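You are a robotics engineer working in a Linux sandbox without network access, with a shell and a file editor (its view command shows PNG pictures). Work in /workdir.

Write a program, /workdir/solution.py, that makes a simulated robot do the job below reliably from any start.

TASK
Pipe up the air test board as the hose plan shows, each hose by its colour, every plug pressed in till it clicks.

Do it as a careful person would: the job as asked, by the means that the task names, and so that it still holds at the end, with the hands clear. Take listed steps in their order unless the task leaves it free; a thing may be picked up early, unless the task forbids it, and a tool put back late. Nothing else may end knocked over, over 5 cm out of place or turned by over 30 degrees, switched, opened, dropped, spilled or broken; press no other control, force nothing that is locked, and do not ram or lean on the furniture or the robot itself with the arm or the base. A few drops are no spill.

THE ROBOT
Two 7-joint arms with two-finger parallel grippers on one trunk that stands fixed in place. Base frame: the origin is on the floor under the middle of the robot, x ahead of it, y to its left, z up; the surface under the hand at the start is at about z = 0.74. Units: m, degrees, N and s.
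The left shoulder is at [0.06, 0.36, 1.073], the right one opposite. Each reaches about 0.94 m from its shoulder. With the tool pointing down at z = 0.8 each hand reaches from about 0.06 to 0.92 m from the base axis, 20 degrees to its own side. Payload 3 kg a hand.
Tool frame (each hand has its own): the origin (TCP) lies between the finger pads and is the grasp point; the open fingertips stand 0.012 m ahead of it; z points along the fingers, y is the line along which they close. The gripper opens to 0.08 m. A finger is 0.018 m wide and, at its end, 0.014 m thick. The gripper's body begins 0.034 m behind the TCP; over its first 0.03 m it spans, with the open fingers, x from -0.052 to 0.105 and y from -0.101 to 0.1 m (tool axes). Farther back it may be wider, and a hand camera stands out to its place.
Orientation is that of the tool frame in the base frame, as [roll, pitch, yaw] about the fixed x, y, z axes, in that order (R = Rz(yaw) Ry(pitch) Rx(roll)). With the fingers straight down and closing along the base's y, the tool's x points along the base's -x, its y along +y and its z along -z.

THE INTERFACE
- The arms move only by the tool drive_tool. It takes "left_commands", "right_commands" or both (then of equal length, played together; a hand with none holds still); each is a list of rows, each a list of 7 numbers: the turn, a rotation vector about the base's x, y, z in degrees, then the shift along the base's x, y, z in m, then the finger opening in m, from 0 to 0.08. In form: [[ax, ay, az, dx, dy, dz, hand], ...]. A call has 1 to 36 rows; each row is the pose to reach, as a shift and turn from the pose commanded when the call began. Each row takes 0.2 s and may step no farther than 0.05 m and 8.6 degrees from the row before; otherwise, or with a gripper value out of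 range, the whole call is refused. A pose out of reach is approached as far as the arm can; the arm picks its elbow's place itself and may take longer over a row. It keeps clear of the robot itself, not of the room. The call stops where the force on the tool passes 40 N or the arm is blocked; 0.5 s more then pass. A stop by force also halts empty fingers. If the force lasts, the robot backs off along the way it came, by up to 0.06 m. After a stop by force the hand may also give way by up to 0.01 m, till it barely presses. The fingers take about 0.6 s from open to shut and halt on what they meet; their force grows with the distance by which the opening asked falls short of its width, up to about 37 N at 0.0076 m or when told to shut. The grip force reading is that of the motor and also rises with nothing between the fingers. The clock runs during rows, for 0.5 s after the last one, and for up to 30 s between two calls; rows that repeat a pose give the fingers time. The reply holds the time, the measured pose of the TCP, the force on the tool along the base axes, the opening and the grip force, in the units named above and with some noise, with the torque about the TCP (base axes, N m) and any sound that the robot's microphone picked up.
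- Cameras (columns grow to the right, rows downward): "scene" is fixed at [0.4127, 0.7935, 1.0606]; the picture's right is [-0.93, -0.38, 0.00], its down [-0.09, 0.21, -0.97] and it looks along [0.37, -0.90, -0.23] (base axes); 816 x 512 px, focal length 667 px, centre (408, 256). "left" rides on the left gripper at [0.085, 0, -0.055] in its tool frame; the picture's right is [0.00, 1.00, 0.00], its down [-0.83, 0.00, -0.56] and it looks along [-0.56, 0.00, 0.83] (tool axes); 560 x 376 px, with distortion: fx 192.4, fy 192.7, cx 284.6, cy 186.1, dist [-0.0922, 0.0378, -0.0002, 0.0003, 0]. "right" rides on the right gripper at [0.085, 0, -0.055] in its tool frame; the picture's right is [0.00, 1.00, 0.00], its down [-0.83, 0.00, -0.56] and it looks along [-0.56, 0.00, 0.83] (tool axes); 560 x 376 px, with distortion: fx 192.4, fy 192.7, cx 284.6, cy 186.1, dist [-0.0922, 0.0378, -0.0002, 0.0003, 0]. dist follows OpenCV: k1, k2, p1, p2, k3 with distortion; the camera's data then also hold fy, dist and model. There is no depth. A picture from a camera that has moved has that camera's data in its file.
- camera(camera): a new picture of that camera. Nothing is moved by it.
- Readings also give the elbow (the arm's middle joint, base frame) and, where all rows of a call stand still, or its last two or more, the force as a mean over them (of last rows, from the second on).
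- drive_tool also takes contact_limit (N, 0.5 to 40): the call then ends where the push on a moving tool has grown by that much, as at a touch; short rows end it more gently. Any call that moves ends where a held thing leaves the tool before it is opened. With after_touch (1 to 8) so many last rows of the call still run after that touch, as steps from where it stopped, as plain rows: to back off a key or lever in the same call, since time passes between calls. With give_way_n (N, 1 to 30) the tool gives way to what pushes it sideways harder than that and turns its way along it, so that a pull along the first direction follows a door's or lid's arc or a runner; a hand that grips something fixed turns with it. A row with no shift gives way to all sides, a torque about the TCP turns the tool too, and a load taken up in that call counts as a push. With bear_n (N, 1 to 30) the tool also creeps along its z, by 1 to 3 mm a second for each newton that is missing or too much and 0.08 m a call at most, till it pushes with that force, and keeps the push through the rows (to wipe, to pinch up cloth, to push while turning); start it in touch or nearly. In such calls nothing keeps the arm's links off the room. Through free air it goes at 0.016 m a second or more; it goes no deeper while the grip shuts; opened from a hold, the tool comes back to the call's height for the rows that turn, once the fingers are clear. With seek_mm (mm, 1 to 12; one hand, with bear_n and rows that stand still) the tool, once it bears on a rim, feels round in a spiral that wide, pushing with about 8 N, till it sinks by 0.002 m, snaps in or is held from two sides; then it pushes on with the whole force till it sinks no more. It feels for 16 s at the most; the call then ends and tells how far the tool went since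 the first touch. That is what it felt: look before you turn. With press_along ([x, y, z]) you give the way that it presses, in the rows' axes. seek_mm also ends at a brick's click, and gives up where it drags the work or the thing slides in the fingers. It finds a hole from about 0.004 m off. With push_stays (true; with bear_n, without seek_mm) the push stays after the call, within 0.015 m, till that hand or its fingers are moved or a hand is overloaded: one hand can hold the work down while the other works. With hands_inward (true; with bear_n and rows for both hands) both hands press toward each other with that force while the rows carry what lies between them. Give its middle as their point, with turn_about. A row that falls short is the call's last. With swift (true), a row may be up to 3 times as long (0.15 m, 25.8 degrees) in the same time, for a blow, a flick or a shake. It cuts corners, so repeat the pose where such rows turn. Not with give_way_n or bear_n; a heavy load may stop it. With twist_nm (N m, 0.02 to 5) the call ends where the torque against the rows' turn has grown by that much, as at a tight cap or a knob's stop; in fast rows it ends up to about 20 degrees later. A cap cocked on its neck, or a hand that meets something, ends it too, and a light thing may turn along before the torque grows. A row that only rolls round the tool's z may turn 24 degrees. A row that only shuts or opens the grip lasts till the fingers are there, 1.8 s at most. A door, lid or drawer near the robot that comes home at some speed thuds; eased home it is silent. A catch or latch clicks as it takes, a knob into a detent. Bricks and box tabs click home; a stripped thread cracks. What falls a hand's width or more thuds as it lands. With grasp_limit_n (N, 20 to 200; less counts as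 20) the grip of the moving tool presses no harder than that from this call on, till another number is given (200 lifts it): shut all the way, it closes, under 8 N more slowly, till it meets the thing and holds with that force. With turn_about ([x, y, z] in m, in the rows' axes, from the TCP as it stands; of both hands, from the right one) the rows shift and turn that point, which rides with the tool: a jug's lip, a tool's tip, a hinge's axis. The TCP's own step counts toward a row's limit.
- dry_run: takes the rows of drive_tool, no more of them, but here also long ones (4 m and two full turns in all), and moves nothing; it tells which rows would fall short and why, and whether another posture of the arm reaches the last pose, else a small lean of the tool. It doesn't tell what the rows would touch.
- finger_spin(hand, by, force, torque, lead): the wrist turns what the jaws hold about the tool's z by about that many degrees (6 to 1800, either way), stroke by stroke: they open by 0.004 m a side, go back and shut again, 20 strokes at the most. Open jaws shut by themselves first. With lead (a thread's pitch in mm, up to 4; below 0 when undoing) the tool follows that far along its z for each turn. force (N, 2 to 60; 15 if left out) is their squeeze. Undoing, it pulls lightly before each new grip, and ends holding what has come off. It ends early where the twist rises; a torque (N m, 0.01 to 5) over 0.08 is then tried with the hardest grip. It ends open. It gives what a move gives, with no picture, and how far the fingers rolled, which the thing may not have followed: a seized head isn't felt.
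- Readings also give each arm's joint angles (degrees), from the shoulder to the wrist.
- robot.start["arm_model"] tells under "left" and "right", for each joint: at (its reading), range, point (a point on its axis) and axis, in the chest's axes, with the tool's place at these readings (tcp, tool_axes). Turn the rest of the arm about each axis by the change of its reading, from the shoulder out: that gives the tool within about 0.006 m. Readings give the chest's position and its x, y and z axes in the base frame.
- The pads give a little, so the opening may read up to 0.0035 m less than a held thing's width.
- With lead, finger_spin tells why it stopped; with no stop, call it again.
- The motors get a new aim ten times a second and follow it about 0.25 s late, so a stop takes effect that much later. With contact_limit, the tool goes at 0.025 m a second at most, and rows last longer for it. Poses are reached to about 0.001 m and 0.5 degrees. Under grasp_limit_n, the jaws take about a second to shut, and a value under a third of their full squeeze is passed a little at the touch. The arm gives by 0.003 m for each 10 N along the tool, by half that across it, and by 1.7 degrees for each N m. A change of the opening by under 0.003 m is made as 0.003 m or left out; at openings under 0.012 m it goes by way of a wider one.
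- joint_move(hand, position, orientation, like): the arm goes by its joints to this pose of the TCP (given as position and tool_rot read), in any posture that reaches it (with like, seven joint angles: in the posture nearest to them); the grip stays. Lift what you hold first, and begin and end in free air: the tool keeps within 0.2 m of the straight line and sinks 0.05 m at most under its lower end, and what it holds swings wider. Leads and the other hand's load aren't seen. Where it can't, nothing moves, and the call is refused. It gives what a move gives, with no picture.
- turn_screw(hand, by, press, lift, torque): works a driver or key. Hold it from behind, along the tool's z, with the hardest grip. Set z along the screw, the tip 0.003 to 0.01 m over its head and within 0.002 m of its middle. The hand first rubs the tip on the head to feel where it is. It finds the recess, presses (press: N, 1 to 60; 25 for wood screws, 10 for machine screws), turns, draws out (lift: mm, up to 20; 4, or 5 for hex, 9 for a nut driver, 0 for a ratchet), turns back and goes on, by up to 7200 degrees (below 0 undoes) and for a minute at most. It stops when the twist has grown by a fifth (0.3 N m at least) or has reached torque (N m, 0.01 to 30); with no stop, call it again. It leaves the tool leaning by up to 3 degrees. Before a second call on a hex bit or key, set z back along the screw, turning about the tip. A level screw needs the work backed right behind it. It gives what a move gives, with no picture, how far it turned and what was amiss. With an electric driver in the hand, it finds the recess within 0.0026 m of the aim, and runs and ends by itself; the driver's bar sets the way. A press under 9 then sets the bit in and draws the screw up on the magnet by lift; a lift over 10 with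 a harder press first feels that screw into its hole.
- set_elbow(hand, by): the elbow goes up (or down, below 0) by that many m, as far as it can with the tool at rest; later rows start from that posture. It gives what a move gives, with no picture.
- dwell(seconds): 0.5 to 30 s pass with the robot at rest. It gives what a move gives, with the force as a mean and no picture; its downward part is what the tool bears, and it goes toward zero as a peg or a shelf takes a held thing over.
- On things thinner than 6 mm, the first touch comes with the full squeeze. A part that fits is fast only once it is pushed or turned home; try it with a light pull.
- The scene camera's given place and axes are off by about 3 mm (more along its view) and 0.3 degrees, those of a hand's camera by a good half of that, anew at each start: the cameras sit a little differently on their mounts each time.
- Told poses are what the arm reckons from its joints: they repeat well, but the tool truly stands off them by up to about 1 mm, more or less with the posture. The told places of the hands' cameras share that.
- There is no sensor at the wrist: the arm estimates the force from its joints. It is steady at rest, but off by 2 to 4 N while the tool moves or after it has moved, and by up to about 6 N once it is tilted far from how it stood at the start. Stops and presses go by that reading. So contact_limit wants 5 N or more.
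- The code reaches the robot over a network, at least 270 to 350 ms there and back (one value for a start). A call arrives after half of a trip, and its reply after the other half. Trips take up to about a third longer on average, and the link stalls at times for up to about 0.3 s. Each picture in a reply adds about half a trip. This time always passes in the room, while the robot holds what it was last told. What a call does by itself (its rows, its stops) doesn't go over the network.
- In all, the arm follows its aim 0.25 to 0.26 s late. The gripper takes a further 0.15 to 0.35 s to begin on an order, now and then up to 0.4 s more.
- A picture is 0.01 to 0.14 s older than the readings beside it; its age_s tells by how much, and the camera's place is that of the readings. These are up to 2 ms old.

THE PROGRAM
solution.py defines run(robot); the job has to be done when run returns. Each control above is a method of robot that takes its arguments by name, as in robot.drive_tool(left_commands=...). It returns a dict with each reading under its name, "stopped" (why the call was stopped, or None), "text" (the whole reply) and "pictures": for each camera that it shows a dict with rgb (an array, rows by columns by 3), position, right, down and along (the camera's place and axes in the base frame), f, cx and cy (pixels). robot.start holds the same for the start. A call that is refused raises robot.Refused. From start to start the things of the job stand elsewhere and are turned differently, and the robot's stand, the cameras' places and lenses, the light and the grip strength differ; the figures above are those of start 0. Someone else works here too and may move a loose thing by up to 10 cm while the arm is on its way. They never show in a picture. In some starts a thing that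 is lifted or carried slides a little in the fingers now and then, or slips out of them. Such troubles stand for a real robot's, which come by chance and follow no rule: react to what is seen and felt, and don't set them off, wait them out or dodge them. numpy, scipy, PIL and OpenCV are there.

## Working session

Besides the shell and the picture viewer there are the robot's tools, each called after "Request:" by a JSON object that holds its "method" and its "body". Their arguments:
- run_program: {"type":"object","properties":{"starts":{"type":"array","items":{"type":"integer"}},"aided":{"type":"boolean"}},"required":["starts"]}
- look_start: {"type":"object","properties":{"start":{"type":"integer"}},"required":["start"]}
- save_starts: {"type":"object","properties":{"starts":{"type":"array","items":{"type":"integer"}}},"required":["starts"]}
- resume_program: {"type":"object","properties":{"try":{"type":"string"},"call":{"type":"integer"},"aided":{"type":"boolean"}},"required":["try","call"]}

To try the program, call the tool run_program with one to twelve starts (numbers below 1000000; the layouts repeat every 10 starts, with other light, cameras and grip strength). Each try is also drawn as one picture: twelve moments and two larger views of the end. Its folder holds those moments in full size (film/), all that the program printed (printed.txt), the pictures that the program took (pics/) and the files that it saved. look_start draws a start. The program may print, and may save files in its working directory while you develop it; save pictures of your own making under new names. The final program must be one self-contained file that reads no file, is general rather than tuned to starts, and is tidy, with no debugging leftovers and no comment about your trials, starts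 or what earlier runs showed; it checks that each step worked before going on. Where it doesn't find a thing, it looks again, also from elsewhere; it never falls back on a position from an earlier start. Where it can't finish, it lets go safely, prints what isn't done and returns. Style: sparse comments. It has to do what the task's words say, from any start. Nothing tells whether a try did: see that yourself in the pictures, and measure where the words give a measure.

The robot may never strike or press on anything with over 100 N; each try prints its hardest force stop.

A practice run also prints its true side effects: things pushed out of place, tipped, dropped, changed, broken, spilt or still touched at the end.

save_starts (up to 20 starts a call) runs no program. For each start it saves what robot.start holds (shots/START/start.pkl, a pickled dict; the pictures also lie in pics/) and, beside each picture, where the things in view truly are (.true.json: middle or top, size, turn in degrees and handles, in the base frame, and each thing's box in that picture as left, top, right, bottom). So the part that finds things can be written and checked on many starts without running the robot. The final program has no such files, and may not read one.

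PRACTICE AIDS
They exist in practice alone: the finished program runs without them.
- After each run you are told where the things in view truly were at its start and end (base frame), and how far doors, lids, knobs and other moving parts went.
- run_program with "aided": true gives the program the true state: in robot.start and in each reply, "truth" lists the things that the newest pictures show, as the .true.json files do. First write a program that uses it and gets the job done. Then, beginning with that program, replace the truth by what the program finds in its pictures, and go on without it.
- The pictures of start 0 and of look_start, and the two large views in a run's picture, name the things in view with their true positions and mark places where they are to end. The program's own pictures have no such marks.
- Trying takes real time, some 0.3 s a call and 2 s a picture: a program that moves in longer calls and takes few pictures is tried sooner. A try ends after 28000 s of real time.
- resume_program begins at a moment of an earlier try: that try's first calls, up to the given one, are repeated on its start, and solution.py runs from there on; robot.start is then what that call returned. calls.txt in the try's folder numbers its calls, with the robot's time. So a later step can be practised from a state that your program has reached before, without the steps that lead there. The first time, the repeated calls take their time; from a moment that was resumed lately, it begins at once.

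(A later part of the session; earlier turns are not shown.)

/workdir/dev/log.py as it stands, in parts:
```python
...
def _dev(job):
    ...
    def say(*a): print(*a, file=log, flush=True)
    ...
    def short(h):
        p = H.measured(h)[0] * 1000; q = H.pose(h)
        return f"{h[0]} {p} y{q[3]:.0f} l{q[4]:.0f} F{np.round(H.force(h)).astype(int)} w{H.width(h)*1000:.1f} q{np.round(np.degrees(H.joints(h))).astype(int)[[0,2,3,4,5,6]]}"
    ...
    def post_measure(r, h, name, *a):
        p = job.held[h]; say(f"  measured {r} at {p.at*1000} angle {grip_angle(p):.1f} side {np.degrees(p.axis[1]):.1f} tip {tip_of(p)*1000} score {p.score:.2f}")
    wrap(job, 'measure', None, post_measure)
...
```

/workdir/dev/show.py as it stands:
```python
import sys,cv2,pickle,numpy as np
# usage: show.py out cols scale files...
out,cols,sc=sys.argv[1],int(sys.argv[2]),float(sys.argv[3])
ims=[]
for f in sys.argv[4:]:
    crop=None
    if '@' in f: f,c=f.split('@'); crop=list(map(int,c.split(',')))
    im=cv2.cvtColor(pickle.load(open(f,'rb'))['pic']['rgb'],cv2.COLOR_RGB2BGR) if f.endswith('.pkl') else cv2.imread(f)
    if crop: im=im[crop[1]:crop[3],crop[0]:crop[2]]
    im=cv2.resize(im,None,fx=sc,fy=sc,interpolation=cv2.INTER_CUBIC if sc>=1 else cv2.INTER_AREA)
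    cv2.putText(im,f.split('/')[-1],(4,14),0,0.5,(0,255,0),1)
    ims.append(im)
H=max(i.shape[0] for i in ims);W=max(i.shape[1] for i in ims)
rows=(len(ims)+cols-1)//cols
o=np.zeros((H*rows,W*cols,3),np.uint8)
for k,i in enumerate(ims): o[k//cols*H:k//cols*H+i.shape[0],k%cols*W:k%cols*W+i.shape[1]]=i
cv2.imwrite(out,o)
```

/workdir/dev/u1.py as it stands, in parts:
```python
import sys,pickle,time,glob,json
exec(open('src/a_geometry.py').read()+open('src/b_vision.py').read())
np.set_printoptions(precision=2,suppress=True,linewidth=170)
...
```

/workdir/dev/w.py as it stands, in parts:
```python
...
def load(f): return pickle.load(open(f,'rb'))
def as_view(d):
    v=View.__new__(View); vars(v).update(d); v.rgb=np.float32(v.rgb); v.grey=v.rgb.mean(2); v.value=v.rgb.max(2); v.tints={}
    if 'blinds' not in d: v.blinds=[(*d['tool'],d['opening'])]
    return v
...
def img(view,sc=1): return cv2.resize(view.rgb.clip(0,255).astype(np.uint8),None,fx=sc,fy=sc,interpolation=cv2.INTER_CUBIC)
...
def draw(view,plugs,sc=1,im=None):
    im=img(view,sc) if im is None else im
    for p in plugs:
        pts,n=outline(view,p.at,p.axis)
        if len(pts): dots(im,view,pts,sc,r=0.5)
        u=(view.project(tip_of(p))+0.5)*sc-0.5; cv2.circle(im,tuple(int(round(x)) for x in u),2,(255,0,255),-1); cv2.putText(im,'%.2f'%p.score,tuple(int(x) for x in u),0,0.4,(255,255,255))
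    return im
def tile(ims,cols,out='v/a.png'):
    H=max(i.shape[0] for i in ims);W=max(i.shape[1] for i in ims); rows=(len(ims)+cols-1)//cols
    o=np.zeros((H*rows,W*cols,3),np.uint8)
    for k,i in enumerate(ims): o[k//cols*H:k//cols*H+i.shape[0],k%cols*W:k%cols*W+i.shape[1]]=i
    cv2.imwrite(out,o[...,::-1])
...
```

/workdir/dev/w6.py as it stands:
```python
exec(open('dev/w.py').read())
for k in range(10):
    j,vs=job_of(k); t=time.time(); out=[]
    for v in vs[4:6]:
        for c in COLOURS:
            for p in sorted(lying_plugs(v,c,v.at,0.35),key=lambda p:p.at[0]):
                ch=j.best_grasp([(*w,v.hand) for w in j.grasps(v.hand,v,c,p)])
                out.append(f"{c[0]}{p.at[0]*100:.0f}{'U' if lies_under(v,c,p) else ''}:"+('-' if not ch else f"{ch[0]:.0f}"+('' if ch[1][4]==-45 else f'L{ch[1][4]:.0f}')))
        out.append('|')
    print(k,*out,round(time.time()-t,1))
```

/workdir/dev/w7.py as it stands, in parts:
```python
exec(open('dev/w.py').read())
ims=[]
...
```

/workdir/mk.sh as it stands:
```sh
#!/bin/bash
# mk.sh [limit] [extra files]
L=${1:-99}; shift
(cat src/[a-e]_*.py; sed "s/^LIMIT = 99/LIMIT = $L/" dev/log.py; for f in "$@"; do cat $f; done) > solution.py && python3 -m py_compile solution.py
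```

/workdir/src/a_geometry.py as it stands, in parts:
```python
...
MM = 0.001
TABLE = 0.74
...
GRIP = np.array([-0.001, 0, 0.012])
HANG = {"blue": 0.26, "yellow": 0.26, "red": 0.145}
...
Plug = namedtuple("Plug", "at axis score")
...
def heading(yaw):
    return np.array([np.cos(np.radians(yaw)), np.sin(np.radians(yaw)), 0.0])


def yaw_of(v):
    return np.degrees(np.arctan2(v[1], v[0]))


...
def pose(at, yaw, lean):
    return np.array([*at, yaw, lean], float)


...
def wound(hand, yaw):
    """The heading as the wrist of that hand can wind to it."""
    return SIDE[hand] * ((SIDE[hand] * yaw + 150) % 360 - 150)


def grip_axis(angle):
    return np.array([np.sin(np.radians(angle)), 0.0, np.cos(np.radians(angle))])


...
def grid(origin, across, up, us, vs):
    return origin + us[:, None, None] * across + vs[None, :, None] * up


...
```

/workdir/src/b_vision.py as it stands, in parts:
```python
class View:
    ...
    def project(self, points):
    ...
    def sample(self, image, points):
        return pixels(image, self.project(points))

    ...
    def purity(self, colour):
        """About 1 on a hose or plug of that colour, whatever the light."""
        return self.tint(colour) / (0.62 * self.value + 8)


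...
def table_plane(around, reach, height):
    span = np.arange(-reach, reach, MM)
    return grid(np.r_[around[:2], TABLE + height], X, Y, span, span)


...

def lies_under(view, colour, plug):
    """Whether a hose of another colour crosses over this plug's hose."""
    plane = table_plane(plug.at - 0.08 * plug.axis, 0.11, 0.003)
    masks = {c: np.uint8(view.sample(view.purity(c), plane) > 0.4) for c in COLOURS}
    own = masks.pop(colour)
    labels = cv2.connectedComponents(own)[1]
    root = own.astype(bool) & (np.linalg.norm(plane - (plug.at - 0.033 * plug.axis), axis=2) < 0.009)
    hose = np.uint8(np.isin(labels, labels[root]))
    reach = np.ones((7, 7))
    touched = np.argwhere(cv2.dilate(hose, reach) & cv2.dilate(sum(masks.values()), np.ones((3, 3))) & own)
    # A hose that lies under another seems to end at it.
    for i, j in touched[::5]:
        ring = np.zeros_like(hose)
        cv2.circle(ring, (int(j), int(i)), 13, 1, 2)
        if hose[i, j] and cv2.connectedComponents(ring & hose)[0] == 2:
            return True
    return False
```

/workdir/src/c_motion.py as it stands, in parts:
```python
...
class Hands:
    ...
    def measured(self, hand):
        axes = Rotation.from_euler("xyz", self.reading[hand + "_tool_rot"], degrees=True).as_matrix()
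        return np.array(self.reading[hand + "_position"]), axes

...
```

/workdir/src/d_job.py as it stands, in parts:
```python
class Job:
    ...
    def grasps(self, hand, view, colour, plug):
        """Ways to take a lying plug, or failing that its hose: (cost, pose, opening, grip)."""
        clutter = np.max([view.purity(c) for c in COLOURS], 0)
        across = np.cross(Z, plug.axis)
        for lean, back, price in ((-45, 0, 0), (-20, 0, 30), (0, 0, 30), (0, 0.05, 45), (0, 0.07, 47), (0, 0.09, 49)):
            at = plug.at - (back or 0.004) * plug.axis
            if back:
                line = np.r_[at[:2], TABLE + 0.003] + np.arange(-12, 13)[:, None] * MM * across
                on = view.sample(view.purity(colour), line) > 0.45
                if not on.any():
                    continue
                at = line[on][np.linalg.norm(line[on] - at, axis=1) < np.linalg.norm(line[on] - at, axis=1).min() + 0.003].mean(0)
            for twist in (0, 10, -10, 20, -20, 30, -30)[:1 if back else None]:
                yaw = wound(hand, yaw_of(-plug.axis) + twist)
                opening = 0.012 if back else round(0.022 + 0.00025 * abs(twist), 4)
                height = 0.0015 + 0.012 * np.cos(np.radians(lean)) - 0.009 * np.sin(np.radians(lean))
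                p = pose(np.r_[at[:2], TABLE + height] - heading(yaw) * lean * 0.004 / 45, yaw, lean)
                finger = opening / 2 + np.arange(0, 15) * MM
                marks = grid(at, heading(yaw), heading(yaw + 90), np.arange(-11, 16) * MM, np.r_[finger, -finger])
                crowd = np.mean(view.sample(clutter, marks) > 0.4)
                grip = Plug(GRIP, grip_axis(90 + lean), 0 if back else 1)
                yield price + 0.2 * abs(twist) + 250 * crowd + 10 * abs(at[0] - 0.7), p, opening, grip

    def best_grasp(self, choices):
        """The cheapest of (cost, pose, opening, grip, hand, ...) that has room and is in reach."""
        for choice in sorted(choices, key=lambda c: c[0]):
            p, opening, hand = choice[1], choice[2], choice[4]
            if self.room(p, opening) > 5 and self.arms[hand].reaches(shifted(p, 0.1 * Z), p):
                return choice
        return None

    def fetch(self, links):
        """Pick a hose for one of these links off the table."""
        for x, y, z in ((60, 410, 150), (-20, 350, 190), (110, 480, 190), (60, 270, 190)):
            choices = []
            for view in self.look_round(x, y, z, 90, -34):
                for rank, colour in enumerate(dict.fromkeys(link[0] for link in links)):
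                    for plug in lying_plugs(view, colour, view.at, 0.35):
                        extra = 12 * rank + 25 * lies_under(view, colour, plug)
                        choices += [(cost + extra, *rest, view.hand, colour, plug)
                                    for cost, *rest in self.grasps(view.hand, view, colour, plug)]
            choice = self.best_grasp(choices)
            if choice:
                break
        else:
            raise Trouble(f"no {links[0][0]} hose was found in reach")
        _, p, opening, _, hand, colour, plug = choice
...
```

View /workdir/v/a.png

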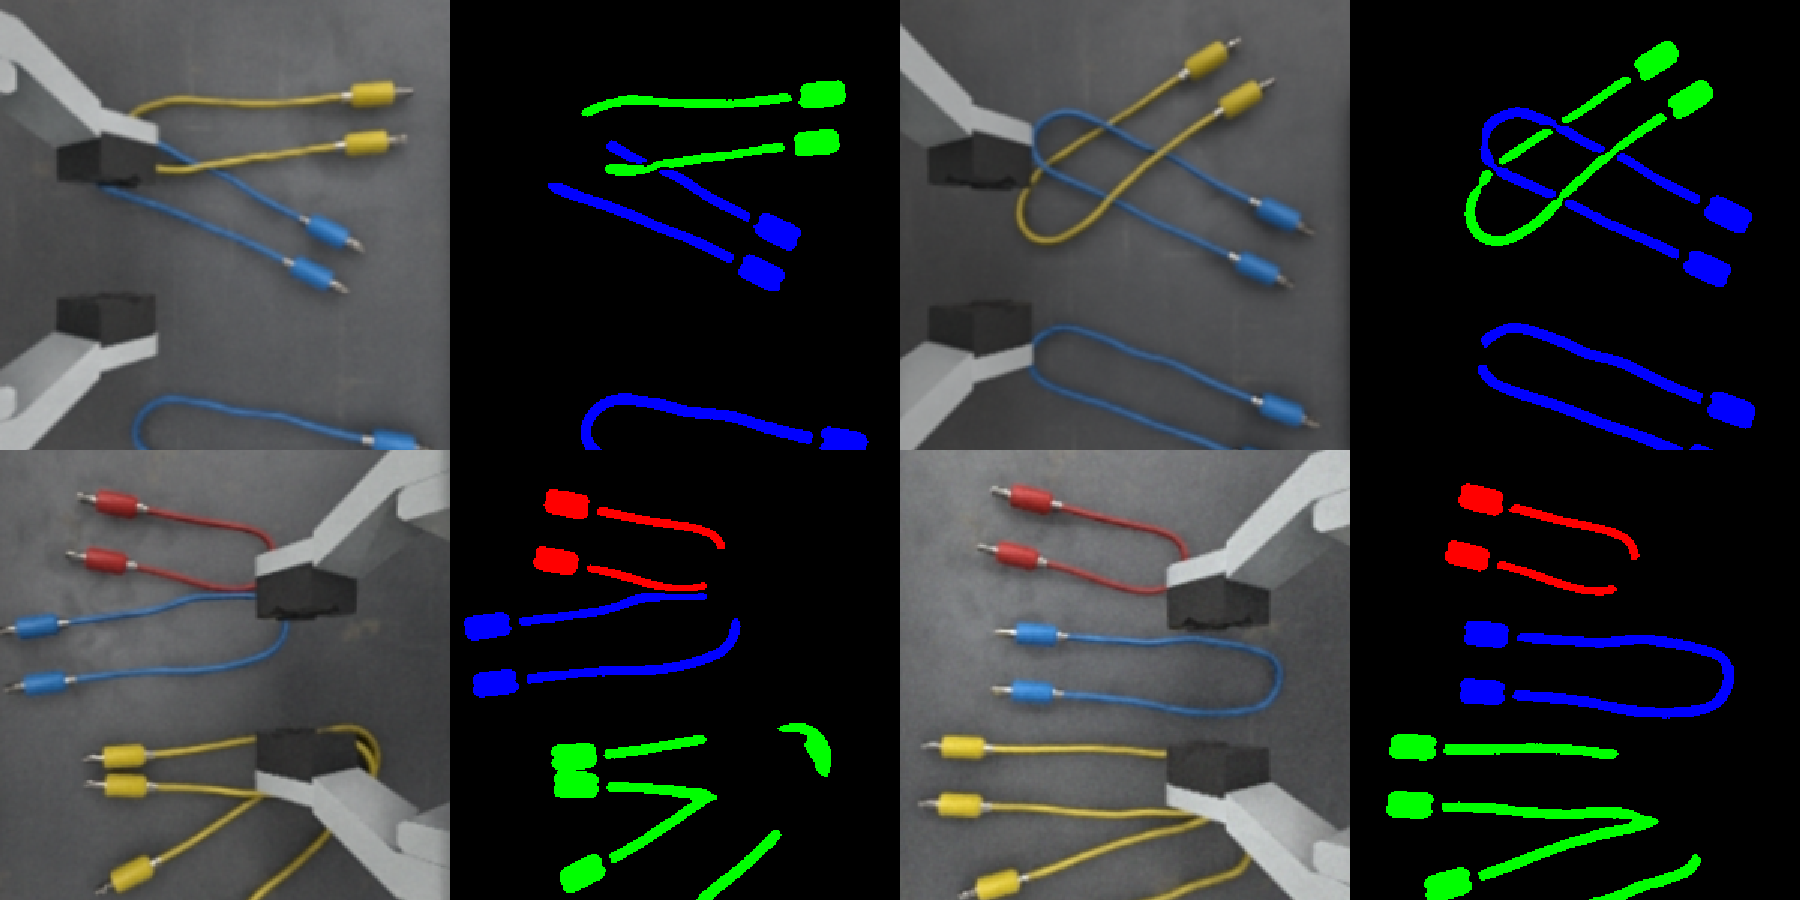

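```bash
cd /workdir && python3 - <<'EOF'
s=open('src/b_vision.py').read()
s=s[:s.index("def lies_under")]+'''def uncovered(view, colour, plug):
    """The share of a lying hose that shows, from this plug on, before something covers it."""
    plane = table_plane(plug.at - 0.08 * plug.axis, 0.12, 0.003)
    mask = view.sample(view.purity(colour), plane) > 0.4
    labels = cv2.connectedComponents(np.uint8(mask))[1]
    root = mask & (np.linalg.norm(plane - (plug.at - 0.036 * plug.axis), axis=2) < 0.008)
    return min(1, np.isin(labels, labels[root]).sum() / (6000 * HANG[colour]))
'''
open('src/b_vision.py','w').write(s)
s=open('src/d_job.py').read()
s=s.replace("25 * lies_under(view, colour, plug)","25 * (1 - uncovered(view, colour, plug))")
a=s.index("            if back:\n"); b=s.index("    def best_grasp")
s=s[:a]+'''            if back:
                line = np.r_[at[:2], TABLE + 0.003] + np.arange(-10, 11)[:, None] * MM * across
                on = view.sample(view.purity(colour), line) > 0.5
                if not 2 < on.sum() < 10:
                    continue
                at = line[on].mean(0)
            for twist, aside in itertools.product((0,) if back else range(-30, 31, 10), (0, 0.002, -0.002)):
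                yaw = wound(hand, yaw_of(-plug.axis) + twist)
                opening = 0.013 if back else round(0.022 + 0.0002 * abs(twist), 3)
                height = 0.0015 + 0.012 * np.cos(np.radians(lean)) - 0.009 * np.sin(np.radians(lean))
                middle = at + aside * across
                p = pose(np.r_[middle[:2], TABLE + height] - heading(yaw) * lean * 0.004 / 45, yaw, lean)
                finger = opening / 2 + np.arange(0, 15) * MM
                marks = grid(middle, heading(yaw), heading(yaw + 90), np.arange(-11, 16) * MM, np.r_[finger, -finger])
                crowd = np.mean(view.sample(clutter, marks) > 0.65)
                cost = price + 0.2 * abs(twist) + 500 * abs(aside) + 250 * crowd + 10 * abs(at[0] - 0.7)
                yield cost, p, opening, Plug(GRIP, grip_axis(90 + lean), 0 if back else 1)

'''+s[b:]
open('src/d_job.py','w').write(s)
EOF
sed -i "s/{'U' if lies_under(v,c,p) else ''}/u{uncovered(v,c,p)*9:.0f}/" dev/w6.py; python3 dev/w6.py; ./mk.sh 1
```

```text
0 b68u6:0 b71u3:0 y76u6:1 y80u5:1 y86u9:4 y90u9:11 r59u9:1 r62u9:1 | b70u6:0 b74u3:0 b78u4:1 b82u7:1 y61u4:1 y65u3:1 | 0.8
1 b67u3:0 b70u4:0 y76u3:1 y80u6:1 y84u9:1 y88u9:7 r59u9:1 r63u9:1 | b71u2:12 b74u5:15 b85u9:1 b89u9:4 y62u5:2 y65u4:1 | 0.7
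2 b66u3:0 b70u6:0 y74u5:0 y78u5:1 y83u9:1 y87u9:6 r59u9:1 r63u9:1 | b70u9:0 b74u9:0 b85u9:2 b89u9:7 y61u5:1 y65u4:0 | 0.8
3 b66u4:0 b70u7:0 y76u6:1 y79u4:1 y86u9:2 y89u9:4 r59u6:1 r63u5:1 | b70u9:0 b74u9:0 b81u9:3 b85u9:3 y61u5:1 y65u4:0 | 0.6
4 b66u9:0 b69u9:0 y75u4:1 y79u6:1 y84u9:8 y88u9:- r57u9:1 r61u9:1 | b70u6:0 b74u3:0 b87u9:2 b91u9:2 y62u3:1 y66u6:0 | 0.6
5 b65u5:1 b68u3:0 y76u8:1 y79u3:1 y83u9:1 y87u9:4 r56u9:1 r60u9:1 | b69u4:0 b73u6:0 b79u9:1 b83u9:3 y56u9:1 y60u9:1 | 0.6
6 b68u9:0 b71u9:0 y75u4:1 y79u9:1 y84u9:1 y88u6:2 r59u6:1 r62u5:1 | b66u9:0 b70u9:0 b78u9:1 b81u9:5 y57u9:1 y61u9:1 | 0.6
7 b67u4:0 b71u5:0 y76u7:1 y80u3:1 y84u9:3 y88u9:9 r59u9:1 r63u9:1 | b70u2:0 b73u3:0 b83u6:1 b86u6:2 y59u2:1 y62u7:1 | 0.6
8 b68u6:0 b71u5:0 y76u4:1 y80u6:1 y84u9:1 y88u9:4 r57u9:1 r61u9:1 | b70u9:0 b74u9:0 b81u5:1 b84u4:1 y61u9:1 y65u9:1 | 0.6
9 b67u4:0 b71u6:0 y75u0:31L-20 y76u3:46L0 y77u6:46L0 y83u6:1 y89u4:2 r59u5:1 r63u4:1 | b67u3:0 b71u6:0 b77u9:1 b81u9:5 y56u9:1 y60u9:1 | 0.7
```

Request:
{"method": "run_program", "body": {"starts": [0], "aided": true}}

```text
start 0: the program ran to its end; ended at 104 s after 47 calls; force stops 0; side effects: none; picture: runs/013_start0/film.png
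truly, at the start (base frame, m): blue air hose middle [0.643, 0.302, 0.743]; blue hose plug middle [0.678, 0.207, 0.747], turned 31.0 degrees; blue hose plug middle [0.71, 0.226, 0.747], turned -150.0 degrees; blue air hose middle [0.732, -0.446, 0.743]; blue hose plug middle [0.703, -0.349, 0.747], turned 6.0 degrees; blue hose plug middle [0.741, -0.345, 0.747], turned -175.0 degrees; blue air hose middle [0.807, -0.415, 0.743]; blue hose plug middle [0.783, -0.317, 0.747], turned 3.0 degrees; blue hose plug middle [0.821, -0.315, 0.747], turned -178.0 degrees; yellow air hose middle [0.643, -0.453, 0.743]; yellow hose plug middle [0.613, -0.356, 0.747], turned -179.0 degrees; yellow hose plug middle [0.651, -0.352, 0.747], turned -176.0 degrees; yellow air hose middle [0.769, 0.268, 0.743]; yellow hose plug middle [0.765, 0.167, 0.747], turned 10.0 degrees; yellow hose plug middle [0.803, 0.172, 0.747], turned -173.0 degrees; yellow air hose middle [0.877, 0.311, 0.743]
truly, at the end (base frame, m): blue air hose middle [0.643, 0.302, 0.743]; blue hose plug middle [0.678, 0.207, 0.747], turned 31.0 degrees; blue hose plug middle [0.71, 0.226, 0.747], turned -150.0 degrees; blue air hose middle [0.801, -0.009, 0.831]; blue hose plug middle [0.706, -0.054, 0.808], turned 7.0 degrees; blue hose plug middle [0.812, 0.086, 0.808], turned -75.0 degrees; blue air hose middle [0.807, -0.415, 0.743]; blue hose plug middle [0.783, -0.317, 0.747], turned 3.0 degrees; blue hose plug middle [0.821, -0.315, 0.747], turned -178.0 degrees; yellow air hose middle [0.643, -0.453, 0.743]; yellow hose plug middle [0.613, -0.356, 0.747], turned -179.0 degrees; yellow hose plug middle [0.651, -0.352, 0.747], turned -176.0 degrees; yellow air hose middle [0.769, 0.268, 0.743]; yellow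 hose plug middle [0.765, 0.167, 0.747], turned 10.0 degrees; yellow hose plug middle [0.803, 0.172, 0.747], turned -173.0 degrees; yellow air hose middle [0.877, 0.311, 0.743]
limit
```

```bash
cd /workdir; cat runs/013_start0/log.txt | cut -c1-230
```

```text
survey [] after #0
  #1 t2 gap69 room999 l [722.9  72.6 933.3] y0 l0 F[1 0 1] w80.0 q[19  6 88 -7 52 28] r [ 723.2 -198.   933. ] y-0 l-0 F[-1 -1 -1] w80.0 q[ 10   4 100  -4  46  17] 
  #2 look left
  #3 look right
  #4 t6 gap68 room999 l [763.2  73.6 963.1] y0 l5 F[ 2 -1  2] w80.0 q[ 36 -19 104 -33  -2  47] r [ 762.4 -196.9  962.9] y-0 l5 F[ 1 -1 -2] w80.0 q[ 19 -10 115 -18  -9  22] 
  #5 look left
  #6 look right
  #7 t11 gap68 room999 l [ 579.3  300.  1030. ] y-10 l45 F[1 1 1] w80.0 q[  1   6 127   0  55   6] r [ 579.3 -300.2 1030.6] y10 l45 F[-2  0 -1] w80.0 q[ -3   9 127   0  55   6] 
  #8 t15 gap401 room999 l [713.2 288.9 918.1] y0 l0 F[ 0 -1  0] w80.0 q[ -4   4 101  40  57  64] r [ 712.5 -412.5  918.4] y-0 l0 F[0 1 1] w80.0 q[-14   2  96  36  65  58] 
  #9 look left
  #10 look right
fetch [] after #10
  #11 t18 gap642 room184 l [723.6 349.  948.2] y90 l-34 F[ 1 -1  0] w80.0 q[-8  1 96 37 64 63] r [ 723.1 -471.4  948.1] y-90 l-34 F[-1  2 -1] w80.0 q[-18   0  87  34  72  58] 
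  #12 look left
  #13 look right
  #14 t24 gap616 room225 l [ 580.2  300.2 1030.2] y90 l-34 F[2 0 0] w80.0 q[  0   6 127   0  54   6] 
  #15 t26 gap540 room68 r [ 701.3 -357.4  816.7] y-90 l-34 F[-1  0  0] w29.4 q[-17   9  94  41  64  47] 
  #16 look right
  #17 t29 gap550 room8 r [ 702.4 -357.4  756.3] y-84 l-45 F[-2 -2  0] w21.8 q[-17   9  90  42  60  44] 
  #18 t31 gap558 room8 r [ 702.4 -357.4  756.3] y-84 l-45 F[-2 -1  0] w12.5 q[-17   9  90  42  60  44] 
catch ['left'] after #18
  #19 t32 gap558 room274 l [ 580.2  300.1 1030.3] y0 l0 F[ 2 -1  0] w80.0 q[  0   6 127   0  54   6] 
  #20 t39 gap428 room33 r [ 654.4 -312.2 1190.5] y-84 l-45 F[ 0  0 -2] w12.5 q[-12  11 102  21  71 -77] 
  #21 t41 gap484 room404 r [ 654.7 -313.2 1190.1] y70 l21 F[-2  1 -2] w12.5 q[-15   8 110  48  68 -95] 
  #22 t46 gap139 room153 l [ 667.5 -142.3  977.6] y0 l0 F[3 0 0] w49.9 q[ 18  22 100 -14  -2  -5] 
  #23 look left
  #24 t49 gap173 room112 l [ 632.5 -211.3  926.5] y-50 l47 F[2 0 0] w49.9 q[ 35  10  93 -12  -5   1] 
  #25 look left
  #26 t51 gap174 room112 l [ 632.5 -211.2  926.5] y-50 l47 F[3 0 0] w49.9 q[ 35  10  93 -12  -5   1] 
  #27 look left
  #28 t53 gap140 room102 l [ 665.  -250.3  925.9] y-50 l47 F[3 0 1] w35.8 q[ 36  11  77 -12   3   0] 
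  #29 t55 gap140 room102 l [ 665.1 -250.2  925.9] y-50 l47 F[2 0 1] w12.8 q[ 36  11  77 -12   3   0] 
insert ['right', '1 A'] after #29
  #30 t62 gap25 room42 l [775.5  65.8 917.7] y-50 l47 F[2 1 0] w12.5 q[-11  39  83   0  40 -68] r [695.9 -55.9 854.2] y70 l45 F[-1 -2 -2] w12.5 q[ 59 -40 114 -24 -18  56] 
  #31 look left
  #32 look right
  measured True at [-1.   0.6 12. ] angle 47.0 side -1.3 tip [16.2  0.1 28. ] score 0.65
press ['right', '1 A'] after #32
  #33 t66 gap45 room16 r [695.6 -56.2 823.8] y10 l45 F[0 1 6] w12.5 q[ 62 -42 113 -18 -23  57] 
  #34 t69 gap67 room0 r [696.6 -56.1 814.2] y10 l47 F[-2 -3 16] w12.5 q[ 63 -44 112 -20 -25  60]  heard: snap
  #35 t70 gap69 room6 r [696.6 -56.1 814.3] y10 l47 F[ 1  0 -1] w12.5 q[ 62 -43 112 -20 -24  60] 
  #36 t74 gap69 room4 r [594.6 -74.2 940. ] y10 l47 F[ 0  0 -2] w23.7 q[ 88 -62 139 -18 -21  51] 
insert ['left', 'GATE OUT'] after #36
  #37 t77 gap99 room144 r [ 579.5 -300.1 1029.9] y10 l47 F[ 0 -1  1] w23.7 q[ 40 -33 127  -1  54   7] 
  #38 t79 gap99 room144 r [ 579.6 -300.  1029.8] y-0 l0 F[2 0 1] w23.7 q[ 13  -6 127   0  54   6] 
  #39 t86 gap25 room32 l [802.9  89.1 854.3] y-80 l32 F[4 2 1] w12.5 q[ 12   7  95  -8 -13  -1] r [751.9 -43.9 917.9] y0 l0 F[-1  0 -1] w79.7 q[  5  21  95  17  23 -56] 
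  #40 look left
  #41 look right
  measured True at [-1.9 -1.1 12.7] angle 44.3 side -0.7 tip [14.6 -1.4 29.5] score 0.50
press ['left', 'GATE OUT'] after #41
  #42 t90 gap26 room16 l [803.   90.8 824.5] y-25 l47 F[2 0 8] w12.5 q[ 13   7  92  -9 -12  -2] 
  #43 t92 gap32 room0 l [803.6  90.3 818.5] y-25 l44 F[-2  1 22] w12.5 q[ 13   7  92  -9 -13  -2] 
  #44 t94 gap40 room-6 l [803.8  90.1 812.7] y-25 l44 F[ 0  0 22] w12.5 q[ 13   7  91  -9 -14  -2]  heard: snap
  #45 t95 gap34 room-1 l [803.6  90.1 812.9] y-25 l44 F[ 7 -2  1] w12.5 q[ 13   7  91  -8 -12  -2] 
  #46 t99 gap32 room1 l [713.8 132.6 943.2] y-25 l44 F[ 2 -1  1] w23.7 q[  6  11 122 -10 -13   0] 
  #47 t104 gap26 room84 l [ 579.7  300.  1030.2] y-25 l44 F[1 1 1] w23.7 q[ -5  11 127   0  55   7] r [ 581.2 -299.3 1030.7] y60 l32 F[ 0  0 -1] w79.7 q[ 11  -4 126   0  55   7] 
fetch [] after #47
```

View /workdir/runs/013_start0/film.png

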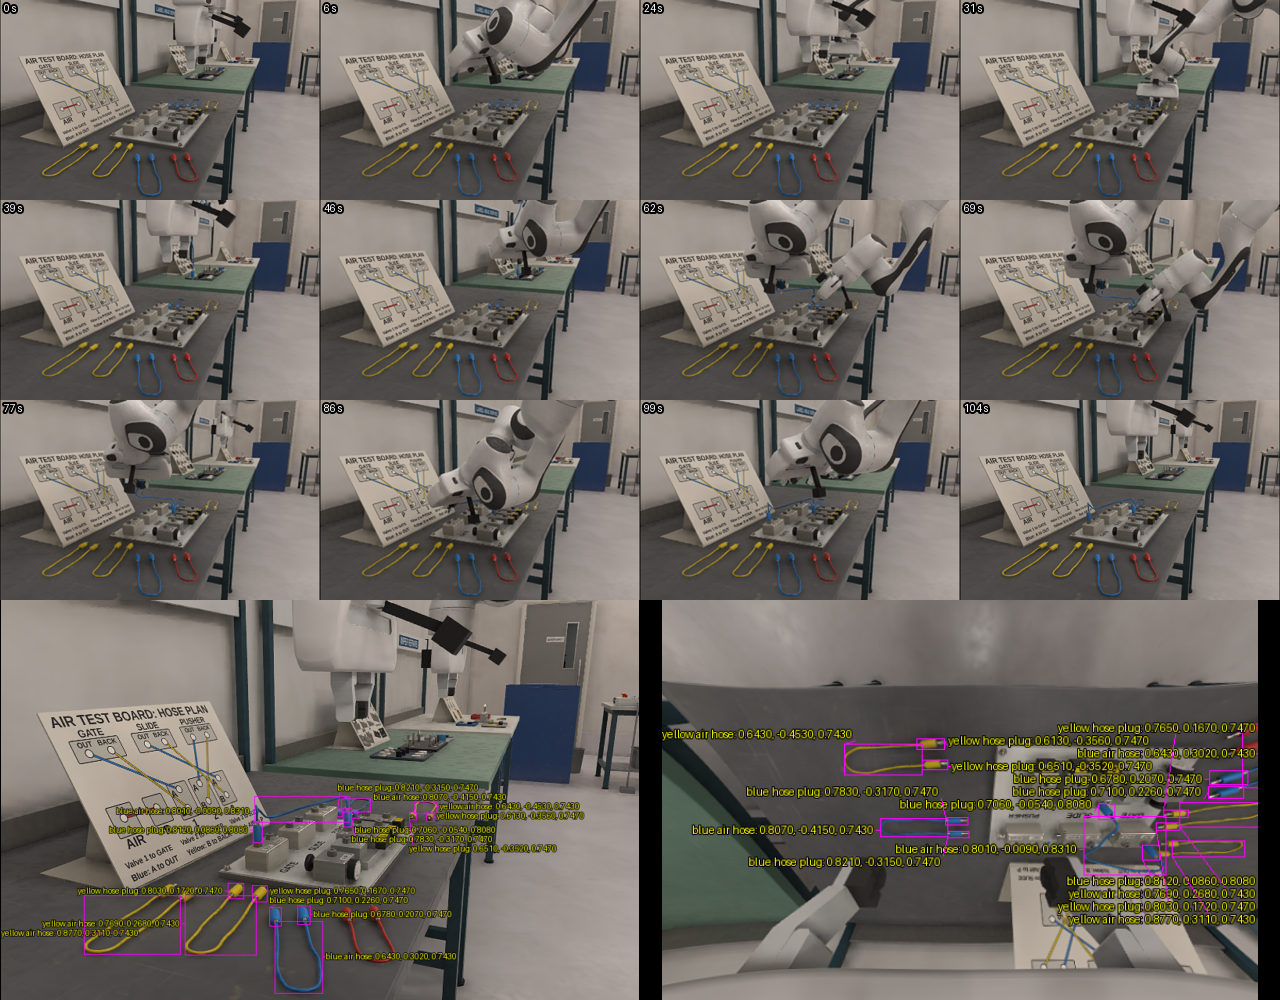

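```bash
cd /workdir && python3 - <<'EOF'
s=open('dev/log.py').read()
s=s.replace("p = H.measured(h)[0] * 1000; q = H.pose(h)","p, A = H.measured(h); p = p * 1000; yaw = yaw_of(np.cross(A[:, 1], Z)); q = (0, 0, 0, yaw, np.degrees(np.arctan2(A[:, 2] @ heading(yaw), -A[2, 2])))")
s=s.replace("""p = job.held[h]; say(""","""p = job.held[h]; at, A = H.measured(h); pickle.dump((at + A @ p.at, A @ p.axis, p.score), open(f'm{calls[0]:04d}.pkl', 'wb')); say(""")
open('dev/log.py','w').write(s)
EOF
cat > dev/see.py <<'EOF'
# see.py run cols scale call[:half] ...   crops round the held plug when half is given
exec(open('dev/w.py').read())
import os
run=glob.glob('runs/'+sys.argv[1]+'*')[0]; ims=[]; sc=float(sys.argv[3])
for a in sys.argv[4:]:
    n,*half=a.split(':'); D=load(f'{run}/v{int(n):04d}.pkl'); v=as_view(D['view']); im=img(v,sc)
    m=[f for f in (f'{run}/m{int(n)+d:04d}.pkl' for d in (0,1)) if os.path.exists(f)]
    if m:
        p=Plug(*load(m[0])); im=draw(v,[p],sc)
        if half:
            u=(v.project(p.at-0.0*Z)*sc).astype(int); r=int(int(half[0])*sc); im=np.pad(im,((r,r),(r,r),(0,0)))[u[1]:u[1]+2*r,u[0]:u[0]+2*r].copy()
    cv2.putText(im,f"{n} {v.hand} {D['step']}",(4,14),0,0.5,(0,255,0),1); ims.append(im)
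tile(ims,int(sys.argv[2]))
EOF
python3 dev/see.py 013_start0 4 0.85 23 25 27 16 31 32 40 41; ./mk.sh 99
```

```text
(no output)
```

View /workdir/v/a.png

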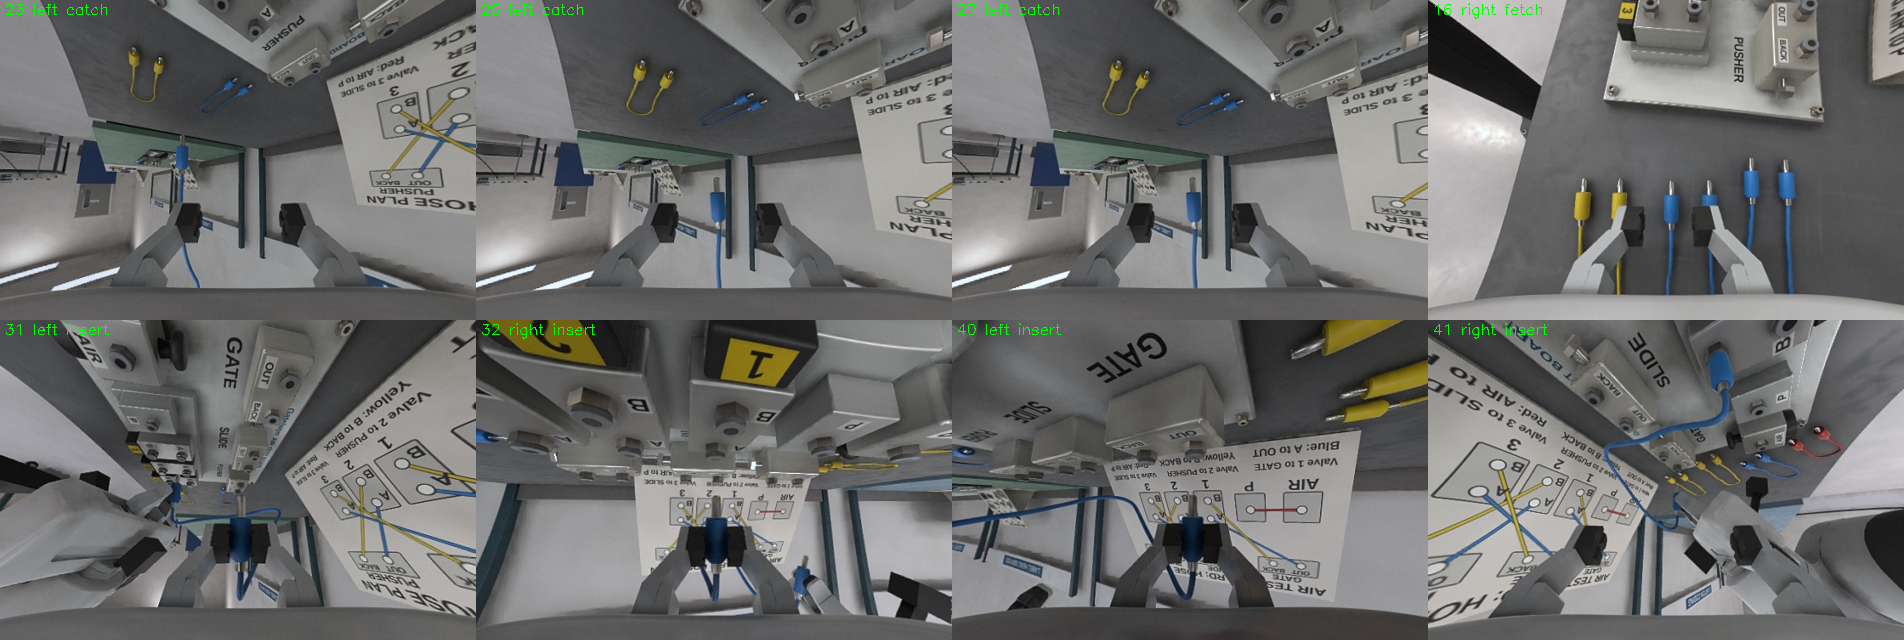

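Request:
{"method": "run_program", "body": {"starts": [0,1], "aided": true}}

```text
start 0: the program ran to its end; ended at 191 s after 81 calls; force stops 0; side effects: ab blue1 a is still touched; picture: runs/014_start0/film.png
truly, at the start (base frame, m): blue air hose middle [0.643, 0.302, 0.743]; blue hose plug middle [0.678, 0.207, 0.747], turned 31.0 degrees; blue hose plug middle [0.71, 0.226, 0.747], turned -150.0 degrees; blue air hose middle [0.732, -0.446, 0.743]; blue hose plug middle [0.703, -0.349, 0.747], turned 6.0 degrees; blue hose plug middle [0.741, -0.345, 0.747], turned -175.0 degrees; blue air hose middle [0.807, -0.415, 0.743]; blue hose plug middle [0.783, -0.317, 0.747], turned 3.0 degrees; blue hose plug middle [0.821, -0.315, 0.747], turned -178.0 degrees; yellow air hose middle [0.643, -0.453, 0.743]; yellow hose plug middle [0.613, -0.356, 0.747], turned -179.0 degrees; yellow hose plug middle [0.651, -0.352, 0.747], turned -176.0 degrees; yellow air hose middle [0.769, 0.268, 0.743]; yellow hose plug middle [0.765, 0.167, 0.747], turned 10.0 degrees; yellow hose plug middle [0.803, 0.172, 0.747], turned -173.0 degrees; yellow air hose middle [0.877, 0.311, 0.743]
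truly, at the end (base frame, m): blue air hose middle [0.793, -0.094, 0.875]; blue hose plug middle [0.811, -0.154, 0.847], turned -84.0 degrees; blue hose plug middle [0.706, -0.11, 0.808], turned 180.0 degrees; blue air hose middle [0.799, -0.009, 0.828]; blue hose plug middle [0.706, -0.054, 0.808], turned 7.0 degrees; blue hose plug middle [0.812, 0.086, 0.808], turned -75.0 degrees; blue air hose middle [0.807, -0.415, 0.743]; blue hose plug middle [0.783, -0.317, 0.747], turned 3.0 degrees; blue hose plug middle [0.821, -0.315, 0.747], turned -178.0 degrees; yellow air hose middle [0.643, -0.453, 0.743]; yellow hose plug middle [0.613, -0.356, 0.747], turned -179.0 degrees; yellow hose plug middle [0.651, -0.352, 0.747], turned -176.0 degrees; yellow air hose middle [0.77, 0.268, 0.743]; yellow hose plug middle [0.765, 0.167, 0.747], turned 10.0 degrees; yellow hose plug middle [0.803, 0.172, 0.747], turned -173.0 degrees; yellow air hose middle [0.877, 0.311, 0.743]
nsert(holders[0], far)
    ~~~~~~~~~~~^^^^^^^^^^^^^^^^^
  File "solution.py", line 1023, in g
    r = f(*a, **k)
  File "solution.py", line 933, in insert
    self.bring(hand, carrying(tip_of(plug), port + 0.025 * Z, yaw, grip_angle(plug)), port)
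    ~~~~~~~~~~^^^^^^^^^^^^^^^^^^^^^^^^^^^^^^^^^^^^^^^^^^^^^^^^^^^^^^^^^^^^^^^^^^^^^^^^^^^^^
  File "solution.py", line 878, in bring
    self.move(*legs, {"wait": 1})
    ~~~~~~~~~^^^^^^^^^^^^^^^^^^^^
  File "solution.py", line 617, in move
    rows = self.send(rows)
  File "solution.py", line 1023, in g
    r = f(*a, **k)
  File "solution.py", line 641, in send
    raise Trouble(self.reading["stopped"])
<run_path>.Trouble: the left hand fell short

start 1: the program ran to its end; ended at 171 s after 80 calls; force stops 0; side effects: ab blue5 a is still touched; ab blue5 b is still touched; picture: runs/014_start1/film.png
truly, at the start (base frame, m): blue air hose middle [0.663, 0.309, 0.743]; blue hose plug middle [0.666, 0.208, 0.747], turned 13.0 degrees; blue hose plug middle [0.703, 0.216, 0.747], turned -168.0 degrees; blue air hose middle [0.681, -0.43, 0.744]; blue hose plug middle [0.709, -0.334, 0.747], turned 154.0 degrees; blue hose plug middle [0.737, -0.345, 0.747], turned 154.0 degrees; blue air hose middle [0.849, -0.392, 0.743]; blue hose plug middle [0.848, -0.291, 0.747], turned -10.0 degrees; blue hose plug middle [0.885, -0.298, 0.747], turned 169.0 degrees; yellow air hose middle [0.641, -0.405, 0.744]; yellow hose plug middle [0.618, -0.304, 0.747], turned 5.0 degrees; yellow hose plug middle [0.65, -0.309, 0.747], turned 6.0 degrees; yellow air hose middle [0.796, 0.31, 0.743]; yellow hose plug middle [0.761, 0.215, 0.747], turned -7.0 degrees; yellow hose plug middle [0.798, 0.209, 0.747], turned 169.0 degrees; yellow air hose middle [0.862, 0.265, 0.743]
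truly, at the end (base frame, m): blue air hose middle [0.765, 0.013, 0.886]; blue hose plug middle [0.706, -0.054, 0.808], turned -86.0 degrees; blue hose plug middle [0.813, 0.086, 0.808], turned 151.0 degrees; blue air hose middle [0.681, -0.43, 0.744]; blue hose plug middle [0.709, -0.334, 0.747], turned 154.0 degrees; blue hose plug middle [0.737, -0.345, 0.747], turned 154.0 degrees; blue air hose middle [0.786, -0.134, 0.896]; blue hose plug middle [0.777, -0.222, 0.91], turned 84.0 degrees; blue hose plug middle [0.707, -0.11, 0.811], turned -53.0 degrees; yellow air hose middle [0.641, -0.405, 0.744]; yellow hose plug middle [0.618, -0.304, 0.747], turned 5.0 degrees; yellow hose plug middle [0.65, -0.309, 0.747], turned 6.0 degrees; yellow air hose middle [0.796, 0.31, 0.743]; yellow hose plug middle [0.761, 0.215, 0.747], turned -7.0 degrees; yellow hose plug middle [0.798, 0.209, 0.747], turned 169.0 degrees; yellow air hose middle [0.862, 0.265, 0.743]
~~~~^^^^^^^
  File "solution.py", line 1001, in run
    Job(robot).work()
    ~~~~~~~~~~~~~~~^^
  File "solution.py", line 997, in work
    self.step(self.todo())
    ~~~~~~~~~^^^^^^^^^^^^^
  File "solution.py", line 989, in step
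    self.insert(self.hand_for(near), near)
    ~~~~~~~~~~~^^^^^^^^^^^^^^^^^^^^^^^^^^^
  File "solution.py", line 1023, in g
    r = f(*a, **k)
  File "solution.py", line 936, in insert
    return self.press(hand, name, yaw)
           ~~~~~~~~~~^^^^^^^^^^^^^^^^^
  File "solution.py", line 1023, in g
    r = f(*a, **k)
  File "solution.py", line 961, in press
    raise Trouble(f"the plug did not click into {name}")
<run_path>.Trouble: the plug did not click into 2 A
```

```bash
cd /workdir; tail -n 22 runs/014_start0/log.txt | cut -c1-330; echo; grep -A12 "^press\|measured" runs/014_start1/log.txt | grep -v "look\|^--" | cut -c1-130 | grep -v "^fetch\|^insert" | tail -32
```

```text
  #65 t145 gap123 room115 r [680.6 221.5 936.3] y50 l47 F[ 0 -1 -2] w35.8 q[33 12 80 -5  2 -9] 
  #66 t147 gap123 room116 r [680.6 222.  936.5] y50 l47 F[ 0 -1 -2] w12.8 q[34 12 80 -5  2 -8] 
insert ['left', '2 A'] after #66
  #67 t154 gap32 room31 l [ 696.6 -109.8  854.7] y-5 l45 F[3 0 2] w12.5 q[ 64 -34  90 -27   6  72] r [ 774.5 -235.2  917.4] y80 l32 F[-2 -1 -2] w12.5 q[-23  34  92  12  44 -87] 
  #68 look left
  #69 look right
  measured True at [-0.3 -0.5 12.7] angle 40.9 side 0.4 tip [15.1 -0.3 30.4] score 0.61
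press ['left', '2 A'] after #69
  #70 t158 gap39 room18 l [ 698.7 -109.5  826.6] y-5 l41 F[3 1 8] w12.5 q[ 59 -28  87 -26   9  69] 
  #71 t160 gap52 room2 l [ 698.3 -109.7  821.2] y-5 l42 F[ 0  5 26] w12.5 q[ 59 -30  87 -26   8  70] 
  #72 t161 gap63 room-4 l [ 698.4 -109.7  814.1] y-5 l42 F[ 0  6 24] w12.8 q[ 60 -30  86 -26   7  70]  heard: snap
  #73 t163 gap54 room1 l [ 698.5 -109.7  814.3] y-5 l41 F[5 0 2] w12.8 q[ 59 -29  86 -25   8  69] 
  #74 t166 gap52 room4 l [ 605.1 -101.3  950.9] y-5 l41 F[3 0 2] w24.0 q[ 74 -37 110 -34  13  73] 
insert ['right', 'PUSHER OUT'] after #74
pivot ['right'] after #74
  #75 t170 gap78 room144 l [ 579.3  299.6 1030.4] y0 l0 F[ 0 -1  0] w24.0 q[ 29 -22 127  -1  55   7] 
  #76 t172 gap78 room144 l [ 579.6  299.3 1030.6] y0 l0 F[ 0 -1  1] w24.0 q[ 29 -22 127  -1  55   7] 
  #77 t178 gap106 room36 r [723.   11.8 846.2] y0 l10 F[ 0  0 -1] w12.5 q[ 29   2  80 -10  42  36] 
  #78 t182 gap142 room2 r [705.7  11.7 857.5] y0 l10 F[ 0 -1 -1] w12.8 q[ 30   1  85 -10  41  37] 
  #79 t183 gap142 room284 l [ 580.6  300.4 1030. ] y0 l-0 F[1 0 1] w24.0 q[ 29 -22 126  -1  55   7] 
  #80 t185 gap142 room284 l [ 580.4  300.3 1029.7] y0 l-0 F[1 0 1] w24.0 q[ 29 -22 126  -1  55   7] 
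  #81 t191 gap15 room57 l [740.1  -4.6 990.8] y-56 l14 F[2 0 0] w80.0 q[ 29  -2  78  11  52 -35] r [ 801.7 -156.5  859.2] y10 l14 F[-1  0  1] w12.8 q[13  3 83 -6 36 10]  left hand out of reach, approached as far as the arm can: row 26 (row 26: the arm would meet the other arm; short by 0.023 m and 4.0 degrees)

  measured True at [ 0.8 -0.9 13.6] angle 43.7 side 0.5 tip [17.  -0.6 30.6] score 0.89
press ['right', '1 A'] after #32
  #33 t67 gap46 room19 r [697.7 -54.8 826.8] y10 l44 F[-4 -2  7] w12.8 q[ 61 -48 107 -48 -20  85] 
  #34 t69 gap60 room3 r [698.1 -54.7 817.1] y10 l44 F[-6 -3 18] w12.8 q[ 63 -50 106 -48 -22  88]  heard: snap
  #35 t70 gap61 room8 r [698.3 -54.6 817.2] y10 l44 F[-2  0  0] w12.8 q[ 62 -49 106 -49 -22  88] 
  #36 t74 gap61 room3 r [602.5 -71.  948.6] y10 l44 F[-1  1 -1] w23.9 q[ 84 -65 131 -54 -15  81] 
  #37 t77 gap93 room145 r [ 580.  -300.4 1030.4] y0 l-0 F[-2 -1  0] w23.9 q[ 22 -16 127   0  55   6] 
  #38 t84 gap25 room35 l [803.9  90.3 854.4] y-25 l45 F[0 0 0] w12.6 q[ 13  11  94  16 -10 -26] r [752.6 -43.7 918.3] y60 l32 F[-1
  measured False at [-1.  0. 12.] angle 45.0 side 0.0 tip [15.6  0.  28.6] score 1.00
press ['left', 'GATE OUT'] after #40
  #41 t88 gap25 room16 l [804.5  89.8 825.7] y-25 l45 F[-3  1  8] w12.6 q[ 12  12  92  15 -12 -26] 
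  #42 t89 gap25 room17 l [804.5  89.8 832.9] y-25 l45 F[ 2  0 -1] w12.6 q[ 13  12  92  16 -11 -26] 
  #43 t92 gap25 room16 l [806.   89.2 828.9] y-25 l46 F[-4  2 13] w12.6 q[ 12  12  91  15 -12 -26] 
  #44 t93 gap25 room17 l [806.   89.4 832.7] y-25 l45 F[ 0  1 -2] w12.6 q[ 13  12  92  16 -11 -26] 
  #45 t95 gap26 room16 l [803.9  89.9 825.7] y-25 l46 F[ 4 -1  9] w12.6 q[ 12  12  92  15 -12 -26] 
  #46 t96 gap26 room18 l [802.7  91.2 833.1] y-25 l45 F[ 1  0 -1] w12.6 q[ 12  12  93  15 -11 -26] 
  #47 t98 gap27 room16 l [804.3  90.2 822.9] y-25 l45 F[-2 -2  6] w12.6 q[ 12  13  92  15 -12 -26] 
  #48 t101 gap33 room0 l [805.   89.8 820.2] y-25 l46 F[-7  0 26] w12.6 q[ 11  13  91  14 -13 -26] 
  #49 t102 gap40 room-6 l [805.1  89.5 815.9] y-25 l46 F[-8 -1 28] w12.6 q[ 11  14  91  14 -14 -26]  heard: snap
  #50 t104 gap33 room-1 l [805.2  89.6 816.2] y-25 l45 F[ 0 -3  1] w12.6 q[ 12  13  91  14 -12 -26] 
  #51 t108 gap32 room1 l [715.4 133.8 944.7] y-25 l45 F[ 1 -1 -1] w23.5 q[  1  21 122  14 -14 -24] 
  #52 t112 gap27 room84 l [ 579.9  299.5 1030.6] y-0 l0 F[ 0 -1 -2] w23.5 q[ 23 -16 127   0  55   6] r [ 579.2 -300.5 1029.8] y-0 
  measured True at [-2.   1.  12.7] angle 42.4 side -0.2 tip [13.8  1.  30.1] score 0.65
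press ['left', '2 A'] after #77
  #78 t168 gap39 room17 l [ 697.5 -109.   824.7] y-5 l43 F[3 1 9] w12.6 q[ 62 -32  88 -23   6  69] 
  #79 t170 gap52 room1 l [ 697.5 -109.5  818.8] y-5 l43 F[-4  4 25] w12.8 q[ 62 -33  88 -23   5  70] 
  #80 t171 gap64 room-5 l [ 698.  -109.4  814.2] y-5 l44 F[-4  6 26] w13.0 q[ 62 -33  87 -23   5  70] 
```

```bash
cd /workdir && grep -B2 measured runs/014_start0/log.txt | grep -o "#[0-9]* look.*" | tr '\n' ' '; grep -B2 measured runs/014_start1/log.txt | grep -o "#[0-9]* look.*" | tr '\n' ' '; python3 dev/see.py 014_start0 6 5 31:30 32:30 40:30 41:30 68:30 69:30; cp v/a.png v/b.png; python3 dev/see.py 014_start1 6 5 31:30 32:30 39:30 40:30 76:30 77:30; python3 dev/show.py v/a.png 1 1 v/b.png v/a.png
```

```text
#31 look left #32 look right #40 look left #41 look right #68 look left #69 look right #31 look left #32 look right #39 look left #40 look right #76 look left #77 look right 
```

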